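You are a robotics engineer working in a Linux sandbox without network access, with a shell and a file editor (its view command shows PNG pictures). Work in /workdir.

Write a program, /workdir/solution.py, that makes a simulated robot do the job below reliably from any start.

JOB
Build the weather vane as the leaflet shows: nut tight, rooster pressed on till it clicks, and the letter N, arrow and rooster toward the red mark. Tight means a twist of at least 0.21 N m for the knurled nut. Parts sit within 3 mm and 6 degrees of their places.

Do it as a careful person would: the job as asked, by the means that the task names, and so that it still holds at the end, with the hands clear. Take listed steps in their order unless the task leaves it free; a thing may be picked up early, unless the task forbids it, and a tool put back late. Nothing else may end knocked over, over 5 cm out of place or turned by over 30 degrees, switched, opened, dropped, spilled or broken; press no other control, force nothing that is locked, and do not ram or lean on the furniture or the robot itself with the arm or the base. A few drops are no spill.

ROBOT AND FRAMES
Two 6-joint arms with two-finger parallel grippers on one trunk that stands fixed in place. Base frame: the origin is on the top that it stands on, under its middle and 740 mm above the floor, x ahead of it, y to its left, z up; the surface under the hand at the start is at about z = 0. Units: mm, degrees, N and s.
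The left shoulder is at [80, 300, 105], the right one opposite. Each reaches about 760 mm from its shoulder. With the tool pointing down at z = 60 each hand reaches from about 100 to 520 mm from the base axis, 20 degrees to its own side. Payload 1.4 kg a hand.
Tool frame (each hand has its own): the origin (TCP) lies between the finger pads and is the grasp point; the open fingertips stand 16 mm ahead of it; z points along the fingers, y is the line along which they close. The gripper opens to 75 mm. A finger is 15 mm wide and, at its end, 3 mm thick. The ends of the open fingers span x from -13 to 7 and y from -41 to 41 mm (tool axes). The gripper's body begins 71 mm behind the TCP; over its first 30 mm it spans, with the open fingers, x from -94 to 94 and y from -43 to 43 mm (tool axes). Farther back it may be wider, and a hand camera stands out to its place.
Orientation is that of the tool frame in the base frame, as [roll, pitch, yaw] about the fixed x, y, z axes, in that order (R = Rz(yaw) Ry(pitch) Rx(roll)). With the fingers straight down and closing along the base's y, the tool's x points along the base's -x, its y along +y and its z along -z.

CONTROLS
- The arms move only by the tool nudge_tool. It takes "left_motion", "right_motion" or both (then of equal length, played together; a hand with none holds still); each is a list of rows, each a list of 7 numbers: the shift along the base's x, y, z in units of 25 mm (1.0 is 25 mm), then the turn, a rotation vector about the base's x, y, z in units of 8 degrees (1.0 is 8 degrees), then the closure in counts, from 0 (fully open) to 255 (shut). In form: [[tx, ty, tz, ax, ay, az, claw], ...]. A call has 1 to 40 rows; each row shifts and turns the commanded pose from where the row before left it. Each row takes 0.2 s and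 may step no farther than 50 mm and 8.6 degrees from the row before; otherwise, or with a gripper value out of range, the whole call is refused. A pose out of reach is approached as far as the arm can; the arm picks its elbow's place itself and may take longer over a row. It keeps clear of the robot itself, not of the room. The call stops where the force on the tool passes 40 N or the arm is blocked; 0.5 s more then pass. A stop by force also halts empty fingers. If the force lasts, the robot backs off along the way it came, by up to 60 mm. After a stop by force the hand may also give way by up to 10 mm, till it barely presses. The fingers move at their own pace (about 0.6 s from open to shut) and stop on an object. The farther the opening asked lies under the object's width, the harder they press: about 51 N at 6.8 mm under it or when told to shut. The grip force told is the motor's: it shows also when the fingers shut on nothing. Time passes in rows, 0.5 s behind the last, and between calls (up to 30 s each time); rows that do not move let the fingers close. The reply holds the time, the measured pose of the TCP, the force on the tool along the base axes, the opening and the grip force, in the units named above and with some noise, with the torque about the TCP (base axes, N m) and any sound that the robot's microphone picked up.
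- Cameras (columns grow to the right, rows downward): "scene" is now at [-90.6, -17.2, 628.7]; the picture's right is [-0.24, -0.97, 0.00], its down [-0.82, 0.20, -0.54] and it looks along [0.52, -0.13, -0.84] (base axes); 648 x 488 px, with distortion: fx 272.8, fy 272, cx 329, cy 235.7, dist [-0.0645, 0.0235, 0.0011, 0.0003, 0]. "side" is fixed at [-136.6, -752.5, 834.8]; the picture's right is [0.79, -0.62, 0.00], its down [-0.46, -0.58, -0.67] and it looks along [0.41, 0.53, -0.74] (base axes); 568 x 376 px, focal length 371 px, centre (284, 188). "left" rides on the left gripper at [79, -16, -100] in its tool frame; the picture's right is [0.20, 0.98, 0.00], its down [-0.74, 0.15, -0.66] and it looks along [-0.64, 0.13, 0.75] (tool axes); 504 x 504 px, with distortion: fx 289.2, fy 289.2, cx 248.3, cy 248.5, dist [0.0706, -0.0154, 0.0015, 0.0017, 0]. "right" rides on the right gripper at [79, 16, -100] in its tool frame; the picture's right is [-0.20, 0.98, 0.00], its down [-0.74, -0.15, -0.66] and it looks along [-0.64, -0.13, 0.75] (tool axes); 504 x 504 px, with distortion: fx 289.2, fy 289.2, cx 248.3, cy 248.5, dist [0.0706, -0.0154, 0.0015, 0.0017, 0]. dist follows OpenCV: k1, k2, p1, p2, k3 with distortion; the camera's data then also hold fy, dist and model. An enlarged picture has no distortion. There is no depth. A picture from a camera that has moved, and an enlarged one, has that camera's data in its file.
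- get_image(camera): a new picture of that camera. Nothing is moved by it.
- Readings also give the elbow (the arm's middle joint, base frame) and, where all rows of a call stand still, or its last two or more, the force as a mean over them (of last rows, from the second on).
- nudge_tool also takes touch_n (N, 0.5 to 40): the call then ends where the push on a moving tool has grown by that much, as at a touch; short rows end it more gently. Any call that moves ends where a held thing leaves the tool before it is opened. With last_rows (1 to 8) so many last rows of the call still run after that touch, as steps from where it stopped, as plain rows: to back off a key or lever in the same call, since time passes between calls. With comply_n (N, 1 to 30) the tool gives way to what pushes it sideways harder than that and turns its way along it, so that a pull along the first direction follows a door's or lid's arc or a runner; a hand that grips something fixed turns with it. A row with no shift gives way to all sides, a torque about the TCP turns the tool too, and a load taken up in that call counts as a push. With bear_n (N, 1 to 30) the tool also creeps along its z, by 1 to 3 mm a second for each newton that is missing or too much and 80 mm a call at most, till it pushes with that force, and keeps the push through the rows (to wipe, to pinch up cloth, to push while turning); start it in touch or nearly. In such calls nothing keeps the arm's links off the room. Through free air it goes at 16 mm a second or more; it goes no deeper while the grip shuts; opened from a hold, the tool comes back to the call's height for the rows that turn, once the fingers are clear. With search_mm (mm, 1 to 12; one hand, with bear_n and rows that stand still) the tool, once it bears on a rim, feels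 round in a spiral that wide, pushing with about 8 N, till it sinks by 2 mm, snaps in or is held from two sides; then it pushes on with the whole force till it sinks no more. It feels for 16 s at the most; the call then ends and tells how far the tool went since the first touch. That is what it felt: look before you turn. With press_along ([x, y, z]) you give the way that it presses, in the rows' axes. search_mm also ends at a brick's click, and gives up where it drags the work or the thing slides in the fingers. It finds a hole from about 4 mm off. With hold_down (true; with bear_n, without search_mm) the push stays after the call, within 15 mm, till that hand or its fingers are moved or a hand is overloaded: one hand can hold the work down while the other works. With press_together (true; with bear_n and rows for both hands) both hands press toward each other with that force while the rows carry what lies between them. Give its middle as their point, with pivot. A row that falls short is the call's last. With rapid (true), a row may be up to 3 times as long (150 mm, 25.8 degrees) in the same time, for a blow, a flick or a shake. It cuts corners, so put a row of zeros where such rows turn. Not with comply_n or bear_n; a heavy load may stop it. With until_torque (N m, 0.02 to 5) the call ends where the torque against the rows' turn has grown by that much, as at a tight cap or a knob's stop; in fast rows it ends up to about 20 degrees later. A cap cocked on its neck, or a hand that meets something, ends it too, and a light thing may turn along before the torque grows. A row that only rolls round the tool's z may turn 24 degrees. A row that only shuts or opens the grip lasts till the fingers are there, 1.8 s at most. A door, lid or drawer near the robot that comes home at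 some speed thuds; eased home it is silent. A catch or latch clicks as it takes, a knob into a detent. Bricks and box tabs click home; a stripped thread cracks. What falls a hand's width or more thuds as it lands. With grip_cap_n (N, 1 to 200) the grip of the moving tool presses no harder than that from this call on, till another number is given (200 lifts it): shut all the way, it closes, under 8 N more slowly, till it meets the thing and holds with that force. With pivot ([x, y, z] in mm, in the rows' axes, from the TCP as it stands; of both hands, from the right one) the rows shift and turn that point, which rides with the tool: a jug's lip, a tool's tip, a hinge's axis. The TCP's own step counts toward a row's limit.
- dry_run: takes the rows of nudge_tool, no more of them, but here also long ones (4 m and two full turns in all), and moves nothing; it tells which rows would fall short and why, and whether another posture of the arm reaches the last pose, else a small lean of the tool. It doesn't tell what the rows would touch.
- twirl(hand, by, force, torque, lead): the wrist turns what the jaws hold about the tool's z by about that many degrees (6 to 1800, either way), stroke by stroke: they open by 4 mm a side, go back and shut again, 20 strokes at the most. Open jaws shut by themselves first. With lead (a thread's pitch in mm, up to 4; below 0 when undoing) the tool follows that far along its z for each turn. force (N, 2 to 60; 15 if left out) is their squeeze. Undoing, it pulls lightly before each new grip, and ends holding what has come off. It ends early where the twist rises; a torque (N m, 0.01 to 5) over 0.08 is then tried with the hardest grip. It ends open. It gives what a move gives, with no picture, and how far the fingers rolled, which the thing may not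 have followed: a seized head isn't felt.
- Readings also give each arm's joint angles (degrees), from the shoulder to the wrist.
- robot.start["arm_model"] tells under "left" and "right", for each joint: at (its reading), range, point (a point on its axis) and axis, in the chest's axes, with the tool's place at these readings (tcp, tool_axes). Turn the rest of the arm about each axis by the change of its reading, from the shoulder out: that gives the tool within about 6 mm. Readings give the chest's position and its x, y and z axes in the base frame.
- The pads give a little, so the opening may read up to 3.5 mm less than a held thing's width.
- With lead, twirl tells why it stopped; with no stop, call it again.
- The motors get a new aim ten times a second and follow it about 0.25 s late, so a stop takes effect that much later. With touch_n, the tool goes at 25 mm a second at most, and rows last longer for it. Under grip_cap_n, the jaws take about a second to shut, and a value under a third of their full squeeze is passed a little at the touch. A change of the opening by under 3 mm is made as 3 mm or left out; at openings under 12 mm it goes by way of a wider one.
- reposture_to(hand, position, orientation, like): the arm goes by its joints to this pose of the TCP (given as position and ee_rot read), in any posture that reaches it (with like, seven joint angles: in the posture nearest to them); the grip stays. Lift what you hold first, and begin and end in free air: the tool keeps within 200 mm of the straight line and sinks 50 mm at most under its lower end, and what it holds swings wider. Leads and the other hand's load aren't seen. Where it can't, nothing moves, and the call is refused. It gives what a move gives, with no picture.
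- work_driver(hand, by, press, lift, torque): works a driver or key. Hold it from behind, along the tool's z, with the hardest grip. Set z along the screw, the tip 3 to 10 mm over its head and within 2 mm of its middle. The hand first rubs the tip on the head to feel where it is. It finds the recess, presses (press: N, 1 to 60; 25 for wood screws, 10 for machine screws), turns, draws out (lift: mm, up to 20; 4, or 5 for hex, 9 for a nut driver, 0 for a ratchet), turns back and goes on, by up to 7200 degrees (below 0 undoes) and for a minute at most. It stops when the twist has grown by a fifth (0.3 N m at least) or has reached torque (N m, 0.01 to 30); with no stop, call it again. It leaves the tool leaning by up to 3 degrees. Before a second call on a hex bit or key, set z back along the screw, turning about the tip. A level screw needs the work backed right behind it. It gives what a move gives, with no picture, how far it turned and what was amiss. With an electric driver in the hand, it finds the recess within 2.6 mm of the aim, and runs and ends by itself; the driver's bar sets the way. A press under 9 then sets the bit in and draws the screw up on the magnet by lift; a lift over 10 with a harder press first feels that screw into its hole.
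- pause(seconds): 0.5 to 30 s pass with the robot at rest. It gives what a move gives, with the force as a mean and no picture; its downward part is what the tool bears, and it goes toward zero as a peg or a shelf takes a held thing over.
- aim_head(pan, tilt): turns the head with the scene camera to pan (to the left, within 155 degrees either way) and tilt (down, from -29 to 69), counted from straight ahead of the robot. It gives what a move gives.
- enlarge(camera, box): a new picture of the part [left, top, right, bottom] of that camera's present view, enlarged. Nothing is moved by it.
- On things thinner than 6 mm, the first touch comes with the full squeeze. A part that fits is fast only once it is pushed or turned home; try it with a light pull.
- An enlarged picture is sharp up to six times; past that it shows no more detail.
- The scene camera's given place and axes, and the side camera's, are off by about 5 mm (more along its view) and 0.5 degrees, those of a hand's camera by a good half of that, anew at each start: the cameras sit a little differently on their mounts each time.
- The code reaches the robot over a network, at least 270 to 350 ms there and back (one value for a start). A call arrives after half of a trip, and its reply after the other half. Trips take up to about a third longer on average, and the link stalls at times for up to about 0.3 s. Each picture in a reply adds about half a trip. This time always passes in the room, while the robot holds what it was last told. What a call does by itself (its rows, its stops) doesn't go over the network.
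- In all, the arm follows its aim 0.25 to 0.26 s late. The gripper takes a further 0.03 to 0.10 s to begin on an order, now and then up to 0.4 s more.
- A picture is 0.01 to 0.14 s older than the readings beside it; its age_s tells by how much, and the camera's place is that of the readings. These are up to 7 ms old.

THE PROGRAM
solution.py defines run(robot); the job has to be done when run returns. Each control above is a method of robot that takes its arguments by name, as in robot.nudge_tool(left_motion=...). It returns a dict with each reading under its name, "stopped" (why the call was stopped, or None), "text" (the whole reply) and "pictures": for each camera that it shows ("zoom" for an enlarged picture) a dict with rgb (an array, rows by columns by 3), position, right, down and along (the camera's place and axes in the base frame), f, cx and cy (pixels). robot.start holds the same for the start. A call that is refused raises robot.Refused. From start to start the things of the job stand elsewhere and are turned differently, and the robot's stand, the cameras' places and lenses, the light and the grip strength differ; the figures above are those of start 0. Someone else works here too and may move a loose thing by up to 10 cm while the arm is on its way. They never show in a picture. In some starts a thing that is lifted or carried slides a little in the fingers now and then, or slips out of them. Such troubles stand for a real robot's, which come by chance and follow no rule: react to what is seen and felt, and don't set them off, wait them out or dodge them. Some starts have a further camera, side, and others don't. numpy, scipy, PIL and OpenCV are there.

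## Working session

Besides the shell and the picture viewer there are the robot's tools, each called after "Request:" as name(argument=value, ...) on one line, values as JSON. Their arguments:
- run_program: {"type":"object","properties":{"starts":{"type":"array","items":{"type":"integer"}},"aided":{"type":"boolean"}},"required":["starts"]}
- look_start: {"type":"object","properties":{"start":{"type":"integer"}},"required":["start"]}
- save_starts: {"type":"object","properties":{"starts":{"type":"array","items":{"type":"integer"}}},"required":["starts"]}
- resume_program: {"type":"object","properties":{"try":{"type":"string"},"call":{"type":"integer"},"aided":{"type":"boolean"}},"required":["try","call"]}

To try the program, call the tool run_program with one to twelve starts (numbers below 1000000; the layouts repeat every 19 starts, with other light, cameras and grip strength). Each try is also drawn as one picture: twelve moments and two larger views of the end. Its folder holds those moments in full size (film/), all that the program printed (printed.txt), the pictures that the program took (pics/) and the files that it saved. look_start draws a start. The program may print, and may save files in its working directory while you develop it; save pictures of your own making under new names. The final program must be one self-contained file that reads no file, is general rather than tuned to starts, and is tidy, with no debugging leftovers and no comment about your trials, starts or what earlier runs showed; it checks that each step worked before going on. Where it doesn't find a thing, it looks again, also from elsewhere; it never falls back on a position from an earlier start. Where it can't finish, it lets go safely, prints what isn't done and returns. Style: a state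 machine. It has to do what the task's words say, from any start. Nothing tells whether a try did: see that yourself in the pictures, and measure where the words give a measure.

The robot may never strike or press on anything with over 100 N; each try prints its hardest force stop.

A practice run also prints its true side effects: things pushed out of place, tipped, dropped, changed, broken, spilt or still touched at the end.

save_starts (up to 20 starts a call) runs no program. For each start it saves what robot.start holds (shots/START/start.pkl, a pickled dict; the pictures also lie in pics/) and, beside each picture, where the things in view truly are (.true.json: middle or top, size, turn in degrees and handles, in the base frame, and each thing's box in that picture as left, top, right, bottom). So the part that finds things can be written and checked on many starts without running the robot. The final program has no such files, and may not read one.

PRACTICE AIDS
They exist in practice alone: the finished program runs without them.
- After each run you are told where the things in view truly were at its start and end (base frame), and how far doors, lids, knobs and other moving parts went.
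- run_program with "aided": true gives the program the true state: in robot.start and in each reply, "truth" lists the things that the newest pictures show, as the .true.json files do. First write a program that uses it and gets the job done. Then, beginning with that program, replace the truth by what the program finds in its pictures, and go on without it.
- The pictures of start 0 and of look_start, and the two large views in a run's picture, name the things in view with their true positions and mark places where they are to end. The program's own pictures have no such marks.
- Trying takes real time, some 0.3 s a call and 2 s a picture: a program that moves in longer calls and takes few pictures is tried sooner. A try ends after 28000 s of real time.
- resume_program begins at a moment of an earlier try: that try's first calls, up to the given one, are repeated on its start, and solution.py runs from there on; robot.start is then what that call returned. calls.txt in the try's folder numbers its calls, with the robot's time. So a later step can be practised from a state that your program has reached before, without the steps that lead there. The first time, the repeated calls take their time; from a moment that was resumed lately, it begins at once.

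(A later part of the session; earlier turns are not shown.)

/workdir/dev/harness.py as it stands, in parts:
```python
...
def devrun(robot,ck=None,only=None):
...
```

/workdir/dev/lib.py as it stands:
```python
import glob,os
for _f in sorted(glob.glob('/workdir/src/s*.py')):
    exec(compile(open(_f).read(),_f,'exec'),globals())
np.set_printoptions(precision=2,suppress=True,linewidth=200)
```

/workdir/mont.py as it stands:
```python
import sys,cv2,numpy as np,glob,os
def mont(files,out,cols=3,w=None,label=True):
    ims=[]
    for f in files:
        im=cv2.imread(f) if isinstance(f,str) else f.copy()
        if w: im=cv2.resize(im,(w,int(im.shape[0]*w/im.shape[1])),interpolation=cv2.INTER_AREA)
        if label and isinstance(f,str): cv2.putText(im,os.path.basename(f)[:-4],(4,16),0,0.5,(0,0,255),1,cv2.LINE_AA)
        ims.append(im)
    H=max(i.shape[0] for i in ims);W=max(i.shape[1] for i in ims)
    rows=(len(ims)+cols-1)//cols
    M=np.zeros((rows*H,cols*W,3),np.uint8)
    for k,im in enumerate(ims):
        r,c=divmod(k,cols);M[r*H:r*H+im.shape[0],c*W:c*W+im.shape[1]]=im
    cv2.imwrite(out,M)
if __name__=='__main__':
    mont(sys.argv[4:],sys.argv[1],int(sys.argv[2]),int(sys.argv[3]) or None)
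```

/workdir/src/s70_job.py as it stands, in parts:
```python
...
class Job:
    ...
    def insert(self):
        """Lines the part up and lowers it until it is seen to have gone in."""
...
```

```bash
cd /workdir && cat src/s60_skills.py; cat dev/mk.sh dev/final.sh; cat dev/harness.py
```

```text
# ---------------------------------------------------------------- picking and placing

SLID = np.array([2.5, 0.5, 2.5, 1.5, 4, 1.5])  # how far a thing may slide between the fingers, in the tool's axes
NUDGED = np.array([4, 4, 0.5, 1, 1, 4])
ASKEW = np.array([1, 1, 4, 3, 3, 5])
SWUNG = np.array([0, 0, 0, 0, 0, 12])
LOOSE = {"arrow": SWUNG, "holder": NUDGED}
WEIGHTS = {"mast": 2.3}  # N


def borne(rig, host):
    return [thing for thing in rig.things.values() if thing.parent is host]


def around(rig, host, thing, doubt):
    """The doubts with which to look at a thing and, before it, at its host, at what bears that and at what else that bears."""
    if isinstance(host, Thing):
        others = host.bearers()[-2:] + borne(rig, host)
    else:
        others = [] if host else grounds_at(rig, thing.points())
    doubts = {other: LOOSE.get(other.name, ADRIFT if other is host else None) for other in others if other is not thing}
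    return {**doubts, thing: doubt}


def reach_for(rig, thing, leg):
    """Brings the open fingers round a part, looking on the way, since it may have been moved."""
    arm, camera, (symmetry, skew) = leg.arm, rig.cameras[leg.arm.hand], leg.side
    tool, opening = spin(skew) @ leg.hold.tool, leg.hold.opening + 1.5 * abs(skew)
    thing.pass_to(thing.parent, symmetry)
    planned, in_hand = thing.pose(), isinstance(thing.parent, Arm)
    doubt = SLID if in_hand else NUDGED + TIPPY.get(thing.name, 0)

    def look_again():
        if thing not in look(rig, camera, around(rig, thing.parent, thing, doubt), thing.points(), 20):
            thing.lost = not in_hand
            raise Trouble(f"the {thing.name} is not where it was")
        if norm(thing.pose()[:3, 3] - planned[:3, 3]) > 15:
            raise Trouble(f"the {thing.name} has moved")

    rig.travel(arm, planned @ tool @ STANDOFF, opening, stop_short=True)
    if not rig.in_view(camera, thing):
        for _ in views_of(rig, arm, thing.points(), (0, 25, 220)):
            look_again()
        rig.travel(arm, thing.pose() @ tool @ STANDOFF, opening)
    for stages in ((50, 24), (0,)):
        if rig.in_view(camera, thing):
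            look_again()
        way = np.array(approach(thing.pose() @ tool))
        if Space(arm.hand, round(opening), rig.solids(thing)).clearance(backward(arm.hand, way), tips=0).min() < 0:
            raise Trouble(f"there is no room to take the {thing.name} like this")
        rig.glide(arm, *[thing.pose() @ tool @ shift(z=-back) for back in stages], mm=12)
    rig.settle(arm, thing.pose() @ tool, 1.4)
    if leg.hold.further:
        rig.play(arm, eased([arm.aim, arm.aim @ shift(z=leg.hold.further)], 3, 3))


def take(rig, thing, leg):
    """Shuts the fingers, which centre and square the part, and lifts it free or has the other hand let go of it."""
    arm, hold = leg.arm, leg.hold
    rig.grip(arm, 0, grip_cap_n=200)
    if abs(arm.gap - hold.width + 1.2) > 3.3:
        rig.grip(arm, hold.opening)
        raise Trouble(f"the fingers missed the {thing.name}")
    parent, anchor = thing.parent, thing.relative()
    if isinstance(parent, Thing):
        rig.unsettle(parent)
    thing.pass_to(arm, spin(leg.side[1]))
    arm.load, arm.grasp = thing, arm.gap
    squared = 0 if thing.shape.sphere else 1
    rig.belief.loosen(thing.name, (0.7, 3, 0.7, 1 + 2 * squared, 1.5, 1 + 2 * squared), thing.anchor[:3, :3].T)
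    rig.belief.learn(lambda: thing.relative() @ hold.tool, np.eye(4), np.diag([0, 2, 0, 2 * squared, 0, 2 * squared]))
    if isinstance(parent, Arm):
        withdraw(rig, parent, 16, 50)
    elif not draw_up(rig, arm, thing.entry + 16, WEIGHTS.get(thing.name, 0.5)):
        arm.load = None
        thing.put(parent, anchor, ON_TABLE / 4, thing.entry)
        rig.grip(arm, hold.opening)
        raise Trouble(f"the {thing.name} is stuck")


def withdraw(rig, arm, spare=13, back=35):
    """Opens the fingers a little and takes them straight back."""
    arm.load = None
    rig.grip(arm, arm.gap + spare)
    rig.glide(arm, arm.pose() @ shift(z=-back), mm=10)


def draw_up(rig, arm, height, weight):
    """Lifts the held part straight up; the joints' aims lead for its weight, since a sagging wrist wedges it in its slot."""
    start, point = arm.read, arm.load.relative()[:3, 3]
    joints = backward(arm.hand, np.array([shift(z=rise) @ start for rise in np.r_[0, np.arange(0, height, 3), height]]))
    for pull in (weight, weight + 2.5):
        way = [forward(arm.hand, q - give(arm.hand, q, point) * pull) for q in joints]
        rig.play(arm, way[:2] + eased(way[1:], 8, 3))
        if norm(arm.read[:3, 3] - start[:3, 3] - height * UP) < 7.5 + 2 * (pull - weight):
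            return True
        rig.play(arm, eased([way[-1], way[0], start], 8, 3))
    return False


def side_view(rig, arm, points, postures=(), angle=90):
    """Sends the other hand, or else the head, to see the points at this angle to this hand's line of sight."""
    best = bearing_of(points.mean(0) - rig.cameras[arm.hand].pose()[:3, 3]) + angle
    options = grid(range(-180, 180, 15), (20, 32, 44, 55, 65), (170, 220, 280, 350, 430))
    costs = 2.5 * np.sin((options[:, 0] - best) * DEG) ** 2 + np.abs(options[:, 1] - 48) / 40 + options[:, 2] / 200
    return go_to_see(rig, rig.other(arm), points, options, costs, postures) or head_on(rig, points.mean(0))


def look_at_load(rig, arm):
    """Finds how the part lies in the fingers, where it may have slid; false if it should show and does not."""
    def others():
        yield head_on(rig, arm.load.pose()[:3, 3])
        yield side_view(rig, arm, arm.load.points())

    own = rig.cameras[arm.hand]
    if look(rig, own, {arm.load: SLID}, margin=12) or not rig.in_view(own, arm.load):
        return True
    return any(look(rig, camera, {arm.load: 3 * SLID}, margin=36) for camera in itertools.chain([own], others()))


def at_fingertips(leg):
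    """Whether a round part has slid so far that the fingers no longer reach round it."""
    return leg.arm.load.shape.round and norm((leg.arm.load.relative() @ leg.hold.tool)[:3, 3]) > 8


def put_down(rig, arm):
    """Lowers a part until it or the hand touches something, and lets go of it."""
    lowest = min(arm.load.points()[:, 2].min(), arm.pose()[2, 3] - 10)
    rig.glide(arm, shift(z=-max(lowest, 0) - 3) @ arm.pose(), mm=3, touch_n=8)
    rig.relax(arm)
    arm.load.forget()
    withdraw(rig, arm)


def goal_of(leg, rise, aside=(0, 0)):
    """The tool's pose when the held part is this far above its seat."""
    return leg.berth.pose() @ spin(leg.turn) @ shift(*aside, rise) @ leg.berth.rest @ inverse(leg.arm.load.relative())


def offset(leg):
    """Where the held part is, counted from its seat."""
    return carry(inverse(leg.berth.pose() @ spin(leg.turn)), leg.arm.load.pose()[:3, 3]) - leg.berth.rest[:3, 3]


def glance(rig, leg, camera, wide=1):
    """One look at the held part together with what it goes on; returns what was seen."""
    thing = leg.arm.load
    points = carry(thing.pose(), np.vstack([circle(15, -35), circle(15, 40)]))
    return set(look(rig, camera, around(rig, leg.berth.host, thing, SLID * wide), points, 20 * wide))


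def watch(rig, leg):
    """The cameras that see the held part go in: one from the side, and the hand's own.

    Where the hand's own shows nothing but the part, the other hand first looks in its stead.
    """
    arm, berth, own = leg.arm, leg.berth, rig.cameras[leg.arm.hand]
    points = carry(berth.pose(), circle(12, berth.mouth()) + np.arange(-2, 6)[:, None] * UP * 3)
    low = goal_of(leg, berth.shortfall(leg.hold))
    postures = backward(arm.hand, np.array([low, low @ STANDOFF]))
    if glance(rig, leg, own) <= {arm.load}:
        glance(rig, leg, side_view(rig, arm, points, postures, 0))
    return [side_view(rig, arm, points, postures), own]


def inspect(rig, leg, cameras):
    """Looks at the held part together with what it goes on, and more widely if either fails to show.

    The mast, which cannot have been moved, may be hidden or show only by what sits on it.
    """
    thing, host = leg.arm.load, leg.berth.host
    seen, marks, missed = set(), {host, *borne(rig, host)} if leg.berth.threaded() else {host}, False
    for wide in (1, 3):
        for camera in cameras if wide == 1 else cameras + [head_on(rig, thing.pose()[:3, 3])]:
            shown = glance(rig, leg, camera, wide)
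            missed |= thing not in shown and rig.in_view(camera, thing)
            seen |= shown
        if thing in seen and seen & marks and not missed:
            return
    for needed in [thing] if leg.berth.threaded() else [thing, host]:
        if needed not in seen:
            raise Trouble(f"the {needed.name} is not to be seen")


def near_side(leg):
    """An offset toward the wrist: the chamfer on that side steers the soft arm, whereas the one beyond would lock it."""
    wrist = links(leg.arm.hand, leg.arm.true_joints())[2][0]
    return 2.0 * unit(carry(inverse(leg.berth.pose() @ spin(leg.turn)), wrist) - leg.berth.entry * UP)[:2]


def line_up(rig, leg, cameras, rise, aside):
    """Brings the held part down to this height over its seat, step by step, until it is seen to be in line."""
    arm = leg.arm
    for _ in range(6):
        inspect(rig, leg, cameras)
        at, off = offset(leg), difference(goal_of(leg, rise, aside), arm.pose())
        if norm(at[:2] - aside) < 1.2 and abs(at[2] - rise) < 2.5 and norm(off[3:]) < 1.5:
            break
        rig.settle(arm, goal_of(leg, rise + 3 * (norm(at[:2] - aside) > 3), aside), tries=3)


def lower(rig, leg, aside=np.zeros(2)):
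    """Takes the part down as far as the hand can go, or until it touches; the offset ends once it is in."""
    rises = np.linspace(offset(leg)[2], leg.berth.shortfall(leg.hold) - 2, 9)[1:]
    shares = np.clip((rises - leg.berth.entry + 12) / 6, 0, 1)
    rig.push(leg.arm, *[goal_of(leg, rise, aside * share) for rise, share in zip(rises, shares)], mm=5, touch_n=15)
    if leg.berth.host:
        rig.unsettle(leg.berth.host)


def lift_clear(rig, arm, berth, above=HOVER):
    """Lifts the held part straight up if it is in or on the berth."""
    at = arm.load.pose()[:3, 3] - berth.place()[:3, 3]
    if norm(at[:2]) < 25 and at[2] < berth.entry + above - 2:
        rig.glide(arm, *[shift(z=rise) @ arm.pose() for rise in np.linspace(0, berth.entry + above - at[2], 5)], mm=8)


def let_go(rig, leg):
    rig.relax(leg.arm)
    leg.berth.receive(leg.arm.load, leg.turn)
    withdraw(rig, leg.arm)


def confirm(rig, thing, cameras):
    """Whether a part is seen where it has been put: by these cameras, or else from other places."""
    def others():
        yield head_on(rig, thing.pose()[:3, 3])
        for arm in rig.arms.values():
            park(rig, rig.other(arm))
            yield from views_of(rig, arm, thing.points(), (-40, 35, 200), (40, 35, 200))

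    doubt = ASKEW + LOOSE.get(thing.name, 0) if thing.parent else NUDGED + TIPPY.get(thing.name, 0)
    doubts, thing.evidence = around(rig, thing.parent, thing, doubt), 0
    return any(thing in look(rig, camera, doubts, thing.points(), 20, 0.6) and thing.evidence > 0
               for camera in itertools.chain(cameras, others()))


#!/bin/bash
# mk.sh [checkpoint path] : writes the dev stub
if [ -z "$1" ]; then cp /workdir/dev/sol_dev.py /workdir/solution.py; else
cat > /workdir/solution.py <<EOT
import sys;sys.path.insert(0,'/workdir/dev')
from harness import *
def run(robot):
    devrun(robot,'$(realpath $1)')
EOT
fi
#!/bin/bash
cd /workdir && cat src/s*.py > solution.py && python3 -c "import ast,sys;ast.parse(open('solution.py').read())" && python3 -c "import time;t=time.time();import solution;print('import %.1fs'%(time.time()-t))"; rm -rf __pycache__
"""Logging, overlays and checkpoints for practice runs."""
from sim2 import *
import lib,sys,os,re
class Proxy:
    def __init__(s,robot,n=0): s.r=robot;s.n=n;s.start=robot.start;s.Refused=robot.Refused;s.last=None;s.verbose=False;s.truth={}
    def __getattr__(s,name):
        def call(**kw):
            r=getattr(s.r,name)(**kw);s.n+=1
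            for t in r.get('truth') or []: s.truth[TN.get(t['name'],t['name'])]=t
            if name=='nudge_tool':
                s.last=r;h='left' if 'left_motion' in kw else 'right';rows=np.array(kw[h+'_motion']);opt={k:v for k,v in kw.items() if 'motion' not in k}
                extra=r['text'].split('\n')
                extra=' | '.join(l for l in extra if not l.startswith(('left_','right_','t:','chest','head')) and 'joints allow' not in l)
                LOG('#%d t%.1f %s n%d d%s c%d %s -> p%s F%s M%s gap%.1f/%.0f %s'%(s.n,r['t'],h[0],len(rows),np.round(rows[:,:6].sum(0)*[25,25,25,8,8,8],1),rows[-1,6],opt or '',r[h+'_position'],r.get(h+'_mean force') or r[h+'_contact_force'],r[h+'_torque'],r[h+'_finger_gap'],r[h+'_finger_force'],extra))
            return r
        return call
def LOG(*a):
    with open('log.txt','a') as f: print(re.sub(' +',' ',' '.join(map(str,a))),file=f)
def overlay(view,shape,where,faces,col,im,k=1):
    e=Edges(view,shape,where,faces,1500)
    for u in e.pixels:
        u=(u+0.5)*k-0.5;cv2.circle(im,(int(u[0]*16),int(u[1]*16)),7,col,-1,cv2.LINE_AA,4)
_M=lib.Match.__init__
CUR={'robot':None}
def _match(self,view,shape,expected,covariance,faces,*a,**k):
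    t0=time.process_time();_M(self,view,shape,expected,covariance,faces,*a,**k)
    if CUR['robot'] is None: return
    name=next((n for n,s in SHAPES.items() if s is shape),'other');n=CUR['robot'].n
    if not hasattr(view,'im'): view.im=(255*(view.rgb[...,::-1]/255.)**0.75).astype(np.uint8)
    overlay(view,shape,self.pose,faces,(0,255,0) if self.found>0.55 else (0,0,255),view.im)
    os.makedirs('ov',exist_ok=True);cv2.imwrite('ov/%04d.jpg'%n,view.im,[1,90])
    if self.count:
        os.makedirs('m',exist_ok=True)
        if not os.path.exists('m/%04d.png'%n): cv2.imwrite('m/%04d.png'%n,view.rgb[...,::-1])
        near=faces[(faces[...,2].min(1)<expected[2,3]+150)].astype(np.float32)
        pickle.dump(dict(focal=view.focal,centre=view.centre,name=name,expected=expected,covariance=covariance,faces=near,pose=self.pose,found=self.found),open('m/%04d_%s.pkl'%(n,name),'wb'))
    if self.count: LOG('   @%d %-10s found %.2f n%d off%s sd%s cpu%.1f'%(n,name,self.found,self.count,np.round(difference(self.pose,expected),1),np.round(np.sqrt(np.diag(covariance)),1),time.process_time()-t0))
lib.Match.__init__=_match
def begin(robot,n=0):
    p=CUR['robot']=Proxy(robot,n);return p
def checkpoint(rig,tag,**more):
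    r=rig.robot;rig.robot=None
    pickle.dump((rig,r.n,more),open('ck_%s.pkl'%tag.replace(' ','_'),'wb'));rig.robot=r;LOG('== checkpoint',tag,'call',r.n);print('ck',tag,r.n,end='; ')
def restore(robot,path):
    rig,n,more=pickle.load(open(path,'rb'));rig.robot=begin(robot,n)
    for t in rig.things.values():
        t.shape=SHAPES[t.name]
        if not hasattr(t,'entry'): t.entry=PART[t.name].entry if t.parent else 0
    for a in rig.arms.values():
        if not hasattr(a,'aim'): a.aim=a.read
    return rig,more
def which_start():
    return int(os.path.basename(os.getcwd()).split('start')[1].split('_')[0])

def load_match(f):
    d=pickle.load(open(f,'rb'));rgb=cv2.imread(f[:f.rindex('/')+5]+'.png')[...,::-1]
    d['view']=View(dict(right=(1,0,0),down=(0,1,0),along=(0,0,1),position=(0,0,0),f=d['focal'][0],fy=d['focal'][1],cx=d['centre'][0]+.5,cy=d['centre'][1]+.5,rgb=rgb));d['file']=f
    return d


STATES='wake survey choose find offer_arrow pick shove carry put_down set_down insert click release check tighten point finish recover give_up inspect_all hand_over'.split()
def _wrap(name):
    f=getattr(lib.Job,name)
    @functools.wraps(f)
    def g(self):
        r=self.rig.robot;part=self.todo[0].name if self.todo else '-'
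        LOG('== %s %s call %d t%.0f real%.0f'%(name,part,r.n,r.last['t'] if r.last else 0,time.time()-T0))
        if name in('choose','tighten','point','recover','insert','finish'):
            self.rig.robot=None;pickle.dump((self,name,r.n),open('ck_%04d_%s_%s.pkl'%(r.n,name,part.replace(' ','')),'wb'));self.rig.robot=r
        try: nxt=f(self)
        except Exception as e:
            LOG('!! TROUBLE',name,part,'call',r.n,repr(e))
            if part in 'NSWE' and ('nowhere' in repr(e) or self.tries>12) and not any(a.load for a in self.rig.arms.values()):
                LOG('!! SKIP',part);print('SKIP',part);return self.next_step
            if 'nowhere' in repr(e) or self.tries>12: raise RuntimeError('abort: '+repr(e))
            raise
        hs=lambda:' '.join('%s %.1f'%(n,heading(inverse(self.rig.things['base'].pose())@self.rig.things[n].pose())) for n in('mast','cross','arrow') if self.rig.things[n].bearers()[0].name=='base')
        if name=='check': LOG('SEAT',part,difference(self.rig.things[part].relative(),self.leg.berth.seat),hs())
        if name in('tighten','finish'): LOG('SEAT --',hs(),'base',self.rig.things['base'].pose()[:3,3].round(1),'%.1f'%heading(self.rig.things['base'].pose()))
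        return nxt
    setattr(lib.Job,name,g)
T0=time.time()
for _n in STATES:
    if hasattr(lib.Job,_n): _wrap(_n)
def _log_fn(name,after):
    f=getattr(lib,name)
    def g(*a,**k):
        v=f(*a,**k);after(v,*a,**k);return v
    setattr(lib,name,g)
_log_fn('inspect',lambda v,rig,leg,c:LOG('OFF',leg.arm.load.name,difference(inverse(leg.berth.pose()@spin(leg.turn))@leg.arm.load.pose(),np.eye(4)),'grip',difference(leg.arm.load.relative()@leg.hold.tool,np.eye(4))))
def _plan(l):
  if not l.berth: return LOG('PLAN shove',l.arm.hand,l.hold.width)
  LOG('PLAN',l.hold.name,l.arm.hand,'tilt',tilt_of(l.hold),'w',l.hold.width,'cost %.1f'%l.cost,'turn',l.turn,'skew',l.side and l.side[1],'->',l.berth.host and l.berth.host.name,'final' if l.berth.final else 'aloft' if l.berth.aloft else 'rest',l.berth.place()[:3,3].round())
_log_fn('reach_for',lambda *a:None)
_rf=lib.reach_for
def _reach(rig,thing,leg): _plan(leg);return _rf(rig,thing,leg)
lib.reach_for=_reach
_log_fn('plan_placing',lambda v,*a:v and _plan(v))
_sb=lib.Site.best
def _best(s,r):
    keep,CUR['robot']=CUR['robot'],None;v=_sb(s,r);CUR['robot']=keep
    if keep:
        view,eye,faces,_=s.sights[-1];im=view.rgb[...,::-1].copy();overlay(view,s.shape,eye@v[1],faces,(255,0,0),im);os.makedirs('ov',exist_ok=True);cv2.imwrite('ov/%04d.jpg'%keep.n,im)
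        LOG('HUNT site call',keep.n,len(s.sights),s.spot.round(),'%.2f'%v[0],v[1][:3,3].round(),'up',v[1][2,:3],'yaw %.0f'%heading(v[1]))
    return v
lib.Site.best=_best
_log_fn('make_sure',lambda v,rig,part,w:LOG('HUNT sure',v,rig.things[part.name].pose()[:3,3].round(1),'up',rig.things[part.name].pose()[2,:3],'low %.1f'%rig.things[part.name].points()[:,2].min()))
_log_fn('look_at_load',lambda v,rig,arm:LOG('LOAD',v,rig.belief[arm.load.name]))
_log_fn('plan_strokes',lambda v,rig:LOG('PLAN strokes',v[0].hand,tilt_of(v[1]),v[2:]))
_log_fn('heading_on_base',lambda v,rig,t:LOG('HEADING %s %.1f'%(t.name,v),'call',rig.robot.n))
def _wl(name):
    f=getattr(lib.Wrench,name)
    def g(s,*a):
        v=f(s,*a);LOG('NUT',name,v,s.nut.relative()[:3,3],'Mz %.2f'%s.arm.torque[2]);return v
    setattr(lib.Wrench,name,g)
_wl('look');_wl('pull')
def devrun(robot,ck=None,only=None):
    if ck:
        job,name,n=pickle.load(open(ck,'rb'));job.rig.robot=begin(robot,n)
        for t in job.rig.things.values(): t.shape=SHAPES[t.name]
        job.todo=[PARTS[p.name] for p in job.todo]
        for k,v in dict(tries=0,shunned=[],hitches=0,spot=None).items():
            if not hasattr(job,k): setattr(job,k,v)
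        if not hasattr(job.rig,'random'): job.rig.random=np.random.default_rng(0)
        if not hasattr(job.rig,'clicked'): job.rig.clicked=False
        job.home=job.choose
    else: job,name=lib.Job(begin(robot)),'wake'
    if only: job.todo=[PARTS[n] for n in only]
    try: job.run(getattr(job,name))
    except Exception:
        import traceback;print(traceback.format_exc()[-1500:]);LOG(traceback.format_exc())
    print('base %.1f'%heading(job.rig.things['base'].pose()),'calls',job.rig.robot.n,'real %d'%(time.time()-T0))
```

```bash
cd /workdir && ls runs/043_start116 runs/043_start116/pics | tail -40; cat runs/043_start116/printed.txt | head; sed -n 540,570p runs/043_start116/calls.txt
```

```text
505_zoom.json
505_zoom.png
509_zoom.json
509_zoom.png
531_zoom.json
531_zoom.png
554_zoom.json
554_zoom.png
571_zoom.json
571_zoom.png
593_zoom.json
593_zoom.png
599_zoom.json
599_zoom.png
617_zoom.json
617_zoom.png
618_zoom.json
618_zoom.png
624_zoom.json
624_zoom.png
625_zoom.json
625_zoom.png
632_zoom.json
632_zoom.png
633_zoom.json
633_zoom.png
641_zoom.json
641_zoom.png
647_left.json
647_left.png
650_left.json
650_left.png
652_zoom.json
652_zoom.png
654_zoom.json
654_zoom.png
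656_zoom.json
656_zoom.png
657_zoom.json
657_zoom.png
shove: the left arm stopped: at the end of its reach
shove: the left arm stopped: at the end of its reach
shove: the left arm stopped: at the end of its reach
shove: the left arm stopped: at the end of its reach
shove: the left arm stopped: at the end of its reach
shove: the left arm stopped: at the end of its reach
shove: the left arm stopped: at the end of its reach
Not done: arrow, rooster
finish: the left arm stopped: at the end of its reach
540 1152.3 s nudge_tool
541 1153.6 s nudge_tool
542 1157.7 s nudge_tool
543 1158.1 s enlarge
544 1160.2 s nudge_tool
545 1164.7 s nudge_tool
546 1166.0 s nudge_tool
547 1169.5 s nudge_tool
548 1169.8 s enlarge
549 1171.5 s nudge_tool
550 1172.6 s nudge_tool
551 1174.4 s nudge_tool
552 1175.8 s nudge_tool
553 1177.3 s nudge_tool
554 1178.8 s nudge_tool
555 1180.3 s nudge_tool
556 1181.7 s nudge_tool
557 1183.2 s nudge_tool
558 1184.6 s nudge_tool
559 1186.1 s nudge_tool
560 1187.6 s nudge_tool
561 1189.0 s nudge_tool
562 1190.5 s nudge_tool
563 1191.7 s nudge_tool
564 1193.8 s nudge_tool
565 1195.3 s aim_head
566 1195.7 s enlarge
567 1196.9 s enlarge
568 1198.9 s nudge_tool
569 1200.8 s nudge_tool
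570 1202.8 s nudge_tool
```

```bash
cd /workdir && cat src/s58_search.py src/s59_hunt.py
```

```text
# ---------------------------------------------------------------- looking at things and finding them

IN_SLOT = (0.6, 0.6, 0.5, 1.5, 1.5, 2)
TIPPY = {"arrow": np.array([0, 0, 1, 3, 3, 0])}  # on the table it may rest on its hub alone or sink onto its head
REACH = 680  # from a shoulder
OBSTACLES = ("can", "leaflet", "stand")
FOLDED, RAISED = (-25, 92, 70, 0, 0), (20, 45, 70, 0, 0)


def park(rig, arm, swing=40, posture=FOLDED):
    """Takes the arm up high at its own side."""
    options = np.array([(-SIDE[arm.hand] * (swing + more), *posture) for more in (0, 15, -15, 30, -30)], float)
    joints = options[np.argmax(np.minimum(rig.space(arm).clearance(options), 38))]
    if np.abs(arm.true_joints() - joints).max() > 8:
        rig.travel(arm, forward(arm.hand, joints), None if arm.load else 75)


def look(rig, camera, doubts, around=None, margin=8, least=0.55):
    """One enlarged picture of some things, each with its doubt; returns those that were seen."""
    view = rig.picture(camera, np.vstack([thing.points() for thing in doubts]) if around is None else around, margin)
    return [thing for thing, doubt in doubts.items() if rig.observe(camera, view, thing, doubt, least)]


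def facing(camera, point, yaw, tilt, distance, roll=0):
    """The tool pose at which the hand's camera has a point in good view."""
    where = tool_pose((0, 0, 0), yaw, tilt) @ spin(roll)
    return shift(*point - carry(where @ camera.seat(), unit((0, -0.3, 1)) * distance)) @ where


def bearing_of(vector):
    return np.arctan2(vector[1], vector[0]) / DEG


def go_to_see(rig, arm, points, options, costs, postures=()):
    """Takes a free hand's camera to the cheapest of the options (for facing) that shows the points, if any does."""
    camera = rig.cameras[arm.hand]
    poses = np.array([facing(camera, points.mean(0), *option) for option in options])
    joints = backward(arm.hand, poses)
    space, faces = rig.space(arm, 75, postures), rig.faces(arm)
    best, least = None, np.inf
    for k in np.argsort(costs, kind="stable"):
        if costs[k] < least and joint_room(arm.hand, joints[k]) > 7 and space.clearance(joints[k])[0] > 30:
            eye = inverse(poses[k] @ camera.seat())
            cost = costs[k] + 4 * hidden(carry(eye, points), carry(eye, faces), 25).mean()
            if cost < least:
                best, least = poses[k], cost
    if best is not None:
        rig.travel(arm, best, 75)
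        return camera


def views_of(rig, arm, points, *wishes):
    """Takes a hand's camera to views near the wished ones (yaw from straight out, tilt, distance), one after the other."""
    changes = np.vstack([grid((0, -20, 20, -45, 45), (0, -12, 12, -25, 25, 40), (0, 50, 110, 180), 0),
                         grid((-60, -30, 0, 30, 60), (0, 15, 30), (-60, 0, 60), (-100, 100))])
    for wish in wishes:
        options = changes + (*wish, 0) + (bearing_of(points.mean(0) - SHOULDER[arm.hand]), 0, 0, 0)
        if camera := go_to_see(rig, arm, points, options, norm(changes / (20, 12, 50, 30))):
            yield camera


def close_views(rig, points, *wishes):
    """Views of the points, first by the hand that is better placed for it."""
    for arm in sorted(rig.arms.values(), key=lambda arm: abs(norm(points.mean(0) - SHOULDER[arm.hand]) - 370)):
        park(rig, rig.other(arm))
        yield from views_of(rig, arm, points, *wishes)


def view_from_above(rig, points):
    return itertools.islice(close_views(rig, points, (0, 10, 330), (0, -25, 300)), 1)


def head_on(rig, point):
    rig.note(rig.robot.aim_head(pan=float(bearing_of(point - rig.cameras["scene"].pose()[:3, 3])), tilt=45))
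    return rig.cameras["scene"]


def all_views(rig, things):
    """Cameras on the table: the head's, with the arms at several places so that nothing stays behind them, and the hands'."""
    for aside in (None, (40, FOLDED), (15, RAISED), (85, FOLDED)):
        for arm in rig.arms.values() if aside else ():
            park(rig, arm, *aside)
        for pan in (-15, -60, 35):
            rig.note(rig.robot.aim_head(pan=pan, tilt=58))
            yield rig.cameras["scene"]
        for thing in things if aside else ():
            if thing.lost and thing.hint:
                thing.hint = 0
                yield from view_from_above(rig, thing.points())
    for shoulder, bearing, reach in itertools.product(SHOULDER.values(), (-80, -40, 0, 40, 80), (420, 220)):
        yield from view_from_above(rig, shoulder * (1, 1, 0) + rz(bearing)[:, 0] * reach + circle(60, 20))


def scan(rig, camera, things):
    """Searches one wide picture for things that stand on the table; each find is checked in an enlarged picture."""
    view, eye = rig.picture(camera), camera.pose()
    maps = colour_maps(view, eye, uncovered(view, eye, rig.faces()))
    for thing in things:
        obstacle = thing.name in OBSTACLES
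        more = [np.c_[carry(other.anchor, LOOKS[name][:, :3]), LOOKS[name][:, 3:]]
                for name, other in rig.things.items() if other.parent is thing and name in LOOKS]
        free = maps * uncovered(view, eye, rig.faces())
        for score, where in candidates(view, eye, free, PATTERNS[thing.name], np.inf if obstacle else REACH, more):
            if score > (0.7 if obstacle else 0.55):
                before = thing.anchor
                thing.put(None, where, ON_TABLE + TIPPY.get(thing.name, 0))
                least = 0.63 if thing.name in PARTS else 0.42 if more and score > 0.75 else 0.5
                if obstacle or look(rig, camera, {thing: None}, margin=25, least=least):
                    rig.belief.loosen(thing.name, (3, 3, 0.3, 0.1, 0.1, 0.7))
                    break
                thing.anchor, thing.lost = before, True
            if not obstacle:
                thing.suspect(where, score)
        if not thing.lost and not obstacle:
            rig.fence.admit(thing.pose()[:3, 3])


def search(rig, things, first=()):
    """Looks for lost things, with the first cameras and then from ever more places; obstacles may well be absent."""
    for count, camera in enumerate(itertools.chain(first, all_views(rig, things))):
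        scan(rig, camera, [thing for thing in things if thing.lost])
        missing = [thing.name for thing in things if thing.lost and (thing.name not in OBSTACLES or count < 5)]
        if not missing:
            return
    raise Trouble("nowhere to be seen: " + ", ".join(missing))


def redness(view, eye, faces, base):
    """How red a picture is where the mark of a base with this pose would be, beside its white letter."""
    points = carry(eye @ base, grid((44, 46), (-14, -12, 12, 14), 14).tolist() + [(x, 0, 14) for x in (70, 72, 74)])
    points = points[view.shows(view.project(points)) & ~hidden(points, faces)]
    if len(points) < 3:
        return np.nan
    red, green, blue = np.log(sample(view.rgb, view.project(points)[None])[0] + 8.0).T
    return np.median(red - 2 * green + blue)


def calibrate(rig):
    """Learns the arms' errors by looking at the base from several sides, and makes sure on which side its red mark is."""
    base, north = rig.things["base"], 0
    for arm in rig.arms.values():
        mounted, seen = False, 0
        park(rig, rig.other(arm))
        for camera in views_of(rig, arm, carry(base.pose(), circle(40, 20)),
                               (0, 15, 260), (-55, 15, 230), (0, 45, 220), (55, 15, 230), (0, -10, 230)):
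            mounted = mounted or rig.calibrate_camera(arm)
            view = rig.picture(camera, base.points(), 15 if seen else 50)
            if rig.observe(camera, view, base, least=0.5):
                seen += 1
                eye = inverse(camera.pose())
                here, there = (redness(view, eye, carry(eye, rig.faces()), base.pose() @ spin(turn)) for turn in (0, 180))
                north += np.nan_to_num(here - there)
        if seen < 2:
            raise Trouble(f"the {arm.hand} hand's camera did not find the base")
    if north < 0:
        base.pass_to(None, spin(180))


# ---------------------------------------------------------------- finding a part that has fallen or been moved

GROUNDS = ("base", "holder", "stand")  # flat things on which a part may come to lie
LYING = np.array([2, 2, 3, 3, 3, 3])


def grounds_at(rig, points):
    """The base or the holder, if these points are on it or next to it."""
    return [thing for thing in map(rig.things.get, GROUNDS[:2]) if thing.solids()[0].distance(points).min() < 25]


def open_pixels(rig, view, eye):
    """Which pixels of a picture may show a lost part."""
    return uncovered(view, eye, rig.faces(*(rig.things[name] for name in GROUNDS)))


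def blots(rig, camera, part, near, tried):
    """Places within reach where a picture shows the part's colour and nothing is known to be, each with its worth."""
    view, eye, base = rig.picture(camera), camera.pose(), SHAPES["base"].faces
    alike = base if part.colour == COPPER else base[base[..., 2].max(1) > 15]
    free = open_pixels(rig, view, eye) & uncovered(view, eye, carry(rig.things["base"].pose(), alike))
    free = cv2.erode(free, np.ones((5, 5), np.uint8))
    spots = grid(range(-100, 750, 4), range(-900, 900, 4), 12)
    maps, bare = colour_maps(view, eye, free), uncovered(view, eye, rig.faces())
    shown = read(view, eye, (maps > 0) * free, spots, part.colour) * (shoulder_distance(spots) < REACH + 60)
    shown *= outside(STAND + rig.things["leaflet"].solids() + rig.things["can"].solids(), spots)
    density, off_table = (cv2.GaussianBlur(values.reshape(-1, 450).astype(np.float32), (0, 0), blur).ravel() for values, blur in
                          ((shown, part.size / 10), (read(view, eye, (maps < 0) * bare, spots, TABLE), 15)))
    worth = np.minimum(density * 4, 0.5) + density / 4 - norm((spots - near)[:, :2]) / 1000 - 2 * np.maximum(off_table - 0.25, 0)
    worth[density < 0.02] = -np.inf
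    for spot in tried:
        worth[norm(spots - spot) < part.size + 10] -= 0.4
    while worth.max() > -1:
        close = norm(spots - spots[worth.argmax()]) < 1.5 * part.size + 15
        yield worth.max(), np.average(spots[close], 0, shown[close] + 1e-6)
        worth[close] = -np.inf


class Site:
    """Pictures of the place where a part seems to lie, sampled at the cells of a box so that many poses can be tried."""

    def __init__(self, part, spot):
        self.part, self.shape, self.sights = part, SHAPES[part.name], []
        self.cell, self.spot = np.clip(part.size / 11, 2, 4.5), np.r_[spot[:2], 0]
        self.reach, self.rise = int((24 + 0.55 * part.size) / self.cell), int(32 / self.cell)
        self.points = self.shape.hull(3)
        self.middle = (self.points.min(0) + self.points.max(0)) / 2
        self.marks = self.middle + part.size * np.diag([not self.shape.round, not self.shape.round, 1])
        self.span = int(norm(self.points - self.middle).max() / self.cell) + 3
        self.extent = self.spot + circle(self.reach * self.cell + part.size, 15)
        self.sparse, stride = copy.copy(self.shape), len(self.shape.sharp) // 120 + 1
        self.sparse.sharp, self.sparse.smooth = self.shape.sharp[::stride], self.shape.smooth[::stride]

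    def add(self, view, eye, faces, free):
        """Notes for each cell and each of twelve directions how much this picture looks like an edge of the part there."""
        side = np.arange(-self.reach - self.span, self.reach + self.span + 1)
        cells = grid(np.arange(-3, 2 * self.span + self.rise), side, side)[:, ::-1] * self.cell + self.spot
        wide = np.ones((2 * int(0.6 * self.cell * view.focal[0] / norm(eye[:3, 3] - self.spot)) + 1,) * 2, np.uint8)
        colour = cv2.dilate(colour_maps(view, eye, free)[self.part.colour], wide, iterations=2)
        maps = [(cv2.dilate(response * free, wide) * (0.75 + 0.25 * colour) - 0.25) * free for response in view.responses(1)]
        volume = (read(view, eye, np.array(maps), cells, slice(None)) * 100).astype(np.int8).reshape(12, -1, len(side), len(side))
        windows = np.lib.stride_tricks.sliding_window_view(volume, (self.rise, *[2 * self.reach + 1] * 2), (1, 2, 3))
        self.sights.append((view, inverse(eye), carry(inverse(eye), faces), windows))

    def best_place(self, rot):
        """The score and the pose of the part's best place when it is turned like this."""
        where, total = pose(rot, self.spot - np.r_[(rot @ self.middle)[:2], (self.points @ rot[2]).min()]), 0
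        for _, eye, _, windows in self.sights:
            points, normals, _, _ = self.sparse.outline_from(inverse(eye @ where)[:3, 3])
            x, y = (eye[:2, :3] @ rot) @ normals.T
            cells = np.round((carry(where, points) - self.spot) / self.cell).astype(int) + (self.span, self.span, 3)
            total += windows[(np.round(np.arctan2(y, x) / DEG / 15).astype(int) % 12, *cells.T[::-1])].sum(0, np.int16)
        z, y, x = np.unravel_index(total.argmax(), total.shape)
        return total.max(), shift(*np.array([x - self.reach, y - self.reach, z]) * self.cell) @ where

    def guesses(self, random):
        """Likely poses, the best first: turns are drawn, mostly near the natural rests, and then near the best so far."""
        rests = np.array([rest[:3, :3] for rest in self.part.rests + [np.eye(4)]])
        rots, found = rz(random.uniform(0, 360, 1500)) @ rests[random.integers(len(rests), size=1500)], []
        spread = random.choice((3, 12, 25, 80), (1500, 1))
        for count, repeats, step in ((100, 7, 7), (40, 10, 3), (8, 0, 0)):
            rots = Rotation.from_rotvec(random.normal(size=(len(rots), 3)) * spread * DEG).as_matrix() @ rots
            ranked, found = sorted(found + [self.best_place(rot) for rot in rots], key=lambda entry: -entry[0]), []
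            marks = np.zeros((0, 3, 3))
            for score, where in ranked:
                if len(found) < count and (norm(marks - carry(where, self.marks)).max(1) > 2.5 * self.cell).all():
                    found.append((score, where))
                    marks = np.vstack([marks, [carry(where, self.marks)]])
            rots, spread = np.repeat([where[:3, :3] for _, where in found], repeats, 0), step
        return [where for _, where in found]

    def fit(self, where):
        """The evidence for a pose in all the pictures, the share of its edges that are found, and the refined pose."""
        covariance, matches = np.diag(np.square([self.cell] * 3 + [4, 4, 4])), []
        for view, eye, faces, _ in self.sights:
            turn = np.kron(np.eye(2), eye[:3, :3])
            mine, noise = turn @ covariance @ turn.T, np.diag(np.square([1, 1, 1, 0.5, 0.5, 0.5]))
            matches.append(match := Match(view, self.shape, eye @ where, mine + noise, faces))
            where = moved(where, turn.T @ mine @ np.linalg.solve(mine + noise, difference(match.pose, eye @ where)))
            gain = mine @ np.linalg.solve(np.eye(6) + match.information @ (mine + noise), match.information)
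            covariance = turn.T @ (mine - gain @ mine) @ turn
        found, counts = np.array([(match.found, match.count) for match in matches]).T
        return (found - 0.5) @ counts, found @ counts / (counts.sum() + 10), where

    def best(self, random):
        """The share of edges found, and the pose, for the way of lying that has the most evidence."""
        return max((self.fit(where) for where in self.guesses(random)), key=lambda fit: fit[0])[1:]


def views_all_round(rig, site):
    """Cameras on a site from several sides; near a shoulder a hand can only look back at it, or the head has to."""
    distance = 170 + site.part.size
    wishes = (0, 0, distance + 20), *grid((-55, 55), 20, distance), *grid((-70, 70), -35, distance)
    yield from close_views(rig, site.extent, *wishes)
    for arm in rig.arms.values():
        park(rig, arm)
    yield head_on(rig, site.spot)


def make_sure(rig, part, spot):
    """Looks closely from several sides at a spot; if the part lies there, its pose is known afterwards."""
    thing, site, found = rig.things[part.name], Site(part, spot), 0
    thing.forget()
    thing.suspect(shift(*spot) @ part.rests[0], 1)
    for camera in itertools.islice(views_all_round(rig, site), 3):
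        view = rig.picture(camera, site.extent, 0)
        for ground in grounds_at(rig, site.extent):
            rig.observe(camera, view, ground, LOOSE.get(ground.name))
        site.add(view, camera.pose(), rig.faces(), open_pixels(rig, view, camera.pose()))
        if len(site.sights) > 1:
            found, where = site.best(rig.random)
            if found < 0.5:
                break
    if found > 0.6:
        thing.put(None, where, LYING)
        if look(rig, camera, {thing: None}, margin=20) or not rig.in_view(camera, thing):
            lies_flat(rig, part)
            rig.fence.admit(where[:3, 3])
            return True
    thing.forget()
    return False


def lies_flat(rig, part):
    """A part that seems to lie on the table in one of its natural ways is taken to do so exactly."""
    thing = rig.things[part.name]
    where = thing.pose()
    if thing.points()[:, 2].min() < 3.5:
        ups = np.array([(rest @ symmetry)[2, :3] for rest in part.rests for symmetry in part.symmetries])
        up = where[:3, :3] @ ups[np.argmax(ups @ where[2, :3])]
        flat = up[2] > np.cos(3 * DEG) and not (thing.shape.sphere and abs(where[2, 2]) < 0.9)
        if flat:
            middle = thing.points().mean(0)
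            where = shift(*middle) @ pose(from_rotvec(np.cross(up, UP) / DEG)) @ shift(*-middle) @ where
        where = shift(z=-carry(where, thing.shape.hull(2))[:, 2].min()) @ where
        rig.belief.learn(thing.pose, where, np.diag([0, 0, 4, flat, flat, 0]))


def hunt(rig, part, near, first):
    """Finds a part that was lost near a place, with the first cameras and then from ever more places."""
    tried, near = [], near * (1, 1, 0)
    rig.things[part.name].forget()
    for count, camera in enumerate(itertools.chain(first, view_from_above(rig, near + circle(90, 10)), all_views(rig, []))):
        for worth, spot in [*itertools.islice(blots(rig, camera, part, near, tried), 2)]:
            if worth > 0.5 - count / 25:
                tried.append(spot)
                if make_sure(rig, part, spot):
                    return
    raise Trouble(f"the {part.name} is nowhere to be seen")
```

```bash
cd /workdir && cd runs/043_start116/pics && python3 /workdir/mont.py /workdir/v/a.png 3 520 641_zoom.png 647_left.png 650_left.png 652_zoom.png 654_zoom.png 656_zoom.png 657_zoom.png 2>&1 | tail -1; cat 657_zoom.json | head -c 600; ls ..
```

```text
{"position": [329.8, 204.8, 187.7], "right": [-0.2971, 0.9418, -0.1572], "down": [0.3211, 0.2537, 0.9124], "along": [0.8993, 0.2206, -0.3778], "f": 536.2, "cx": 338.2, "cy": 447.6, "age_s": 0.052}calls.txt
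film
film.png
pics
printed.txt
solution.py
```

View /workdir/v/a.png

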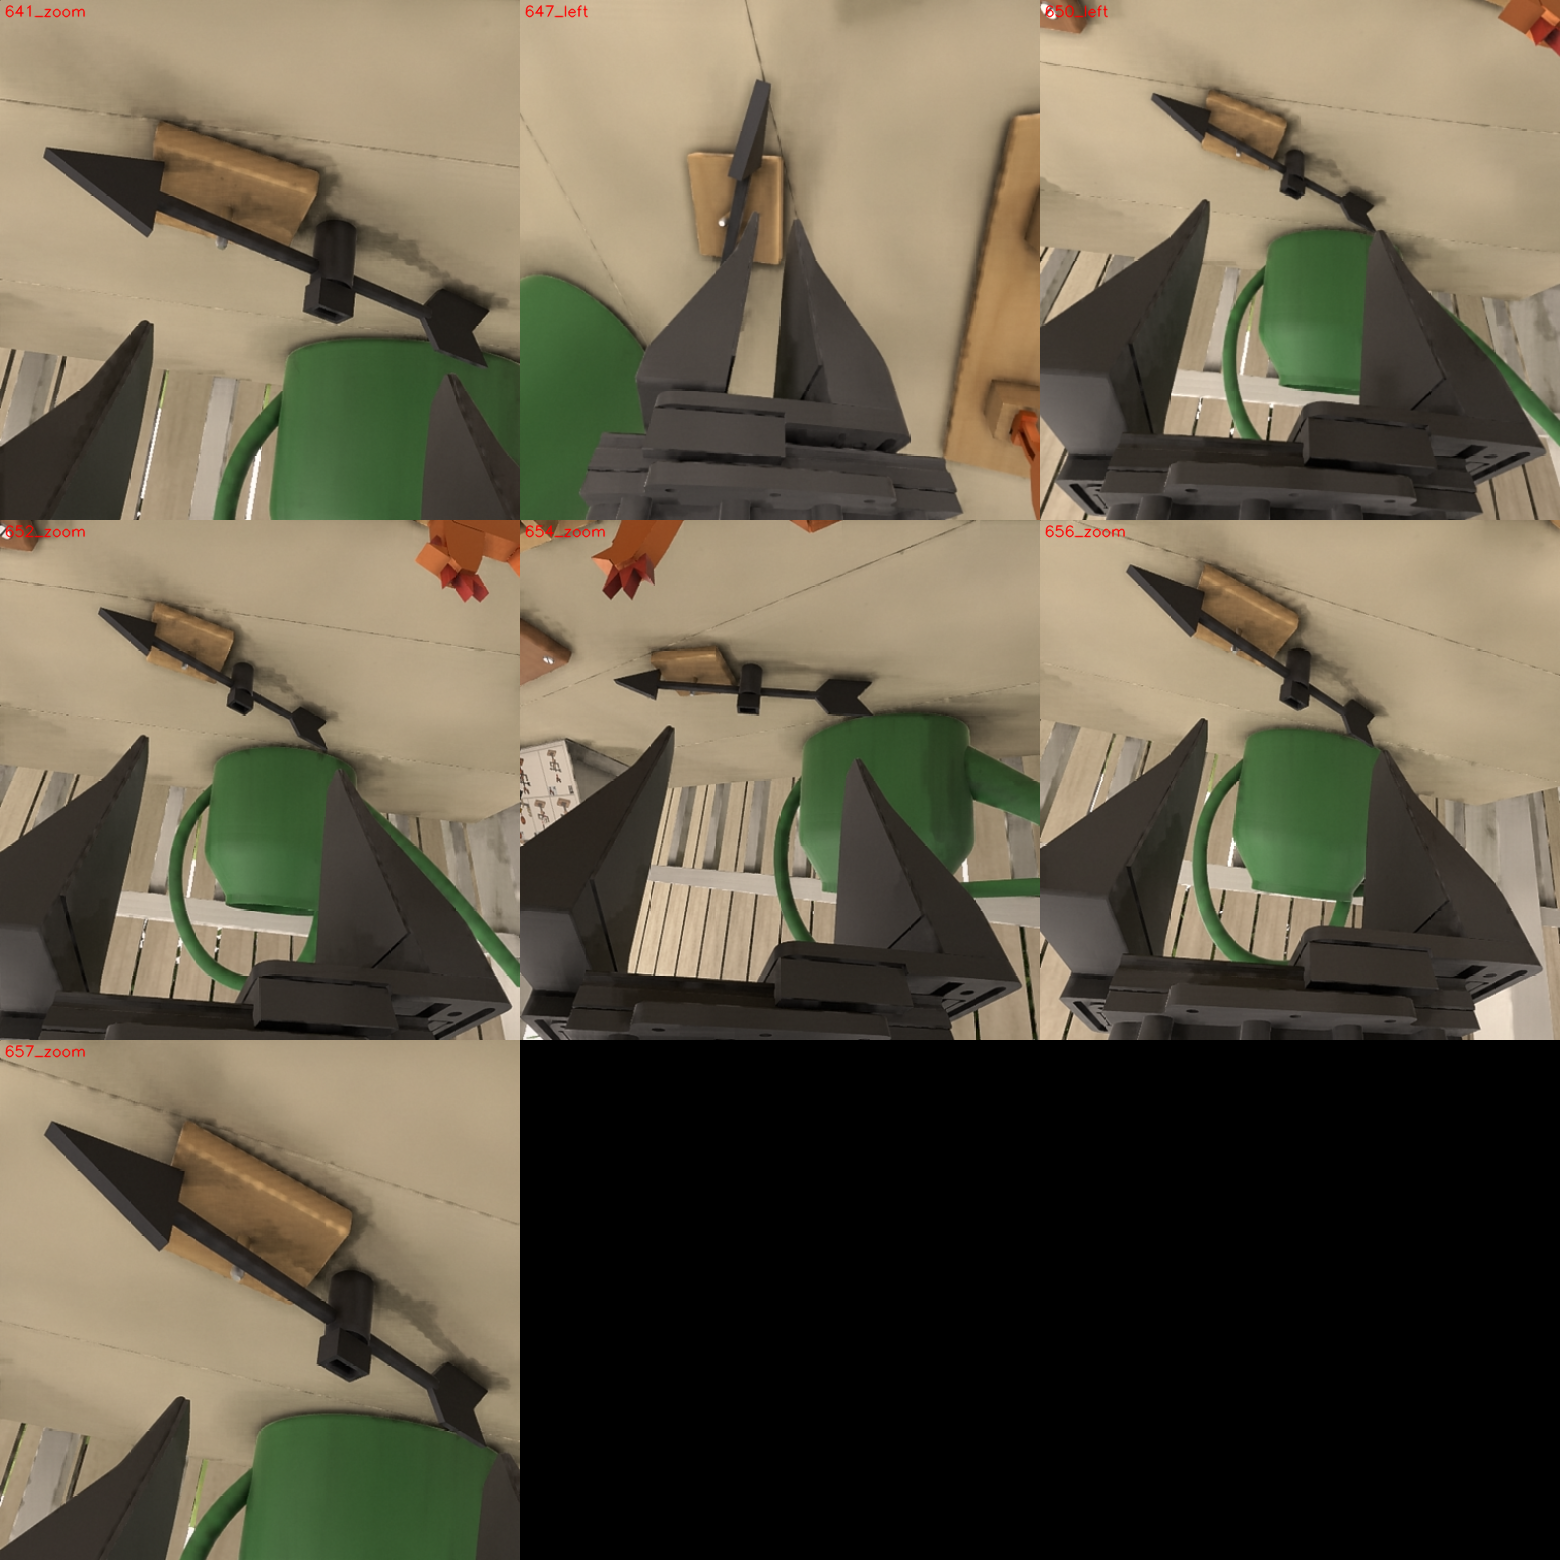

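```bash
cd /workdir && rm -rf runs/04[12]_*/m runs/04[12]_*/ov runs/04[12]_*/pics runs/04[12]_*/ck_*; cp solution.py /workdir/v/solution_043.py; cat > solution.py <<'EOT'
import sys;sys.path.insert(0,'/workdir/dev')
from harness import *
def run(robot):
    devrun(robot,None,['arrow'])
EOT
du -sh /workdir; du -sh runs/* | sort -h | tail -8
```

```text
1.5G	/workdir
80M	runs/043_start115
84M	runs/043_start114
84M	runs/043_start120
86M	runs/033_start57
92M	runs/033_start70
96M	runs/033_start73
96M	runs/043_start121
98M	runs/043_start119
```

Request:
run_program(starts=[116])

```text
start 116: the program ran to its end; ended at 270 s after 136 calls; force stops 1, the hardest at 42 N; side effects: none; picture: runs/044_start116/film.png
truly, at the start (base frame, mm): vane mast middle [355.0, 221.0, 115.0], turned -100.0 degrees; spacer sleeve middle [550.0, 65.0, 13.0], turned -175.0 degrees; large copper ball middle [116.0, -426.0, 25.0], turned 173.0 degrees; compass cross middle [353.0, -260.0, 12.0], turned -10.0 degrees; north letter middle [285.0, 345.0, 41.0], turned -100.0 degrees; east letter middle [264.0, 226.0, 41.0], turned -100.0 degrees; south letter middle [295.0, 404.0, 41.0], turned -100.0 degrees; west letter middle [275.0, 285.0, 41.0], turned -100.0 degrees; small copper ball middle [537.0, -60.0, 16.0], turned 86.0 degrees; vane arrow middle [548.0, 236.0, 24.0], turned -122.0 degrees; knurled nut middle [455.0, -481.0, 7.0], turned 153.0 degrees; copper rooster middle [378.0, 358.0, 70.0], turned -100.0 degrees; letter holder middle [324.0, 307.0, 22.0], turned -100.0 degrees; arrow stand middle [527.0, 189.0, 16.0], turned -105.0 degrees; weather vane leaflet middle [667.0, -368.0, 133.0], turned -92.0 degrees; porch watering can middle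 [740.0, 400.0, 151.0], turned -85.0 degrees
truly, at the end (base frame, mm): vane mast middle [350.0, 221.0, 115.0], turned -101.0 degrees; spacer sleeve middle [550.0, 65.0, 13.0], turned -175.0 degrees; large copper ball middle [116.0, -426.0, 25.0], turned 173.0 degrees; compass cross middle [353.0, -260.0, 12.0], turned -10.0 degrees; north letter middle [281.0, 345.0, 41.0], turned -101.0 degrees; east letter middle [255.0, 228.0, 41.0], turned -101.0 degrees; south letter middle [292.0, 404.0, 41.0], turned -101.0 degrees; west letter middle [270.0, 286.0, 41.0], turned -101.0 degrees; small copper ball middle [537.0, -60.0, 16.0], turned 86.0 degrees; vane arrow middle [349.0, 214.0, 214.0], turned -100.0 degrees; knurled nut middle [455.0, -481.0, 7.0], turned 153.0 degrees; copper rooster middle [363.0, 361.0, 70.0], turned -101.0 degrees; letter holder middle [320.0, 308.0, 22.0], turned -101.0 degrees
pick: there is no room to take the arrow like this
pick: the left arm stopped: stopped in row 14 (left hand): the force on the tool passed its limit at 42 N (the readings are from after the stop); the commanded pose is now the measured one
base -90.8 calls 136 real 371
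```

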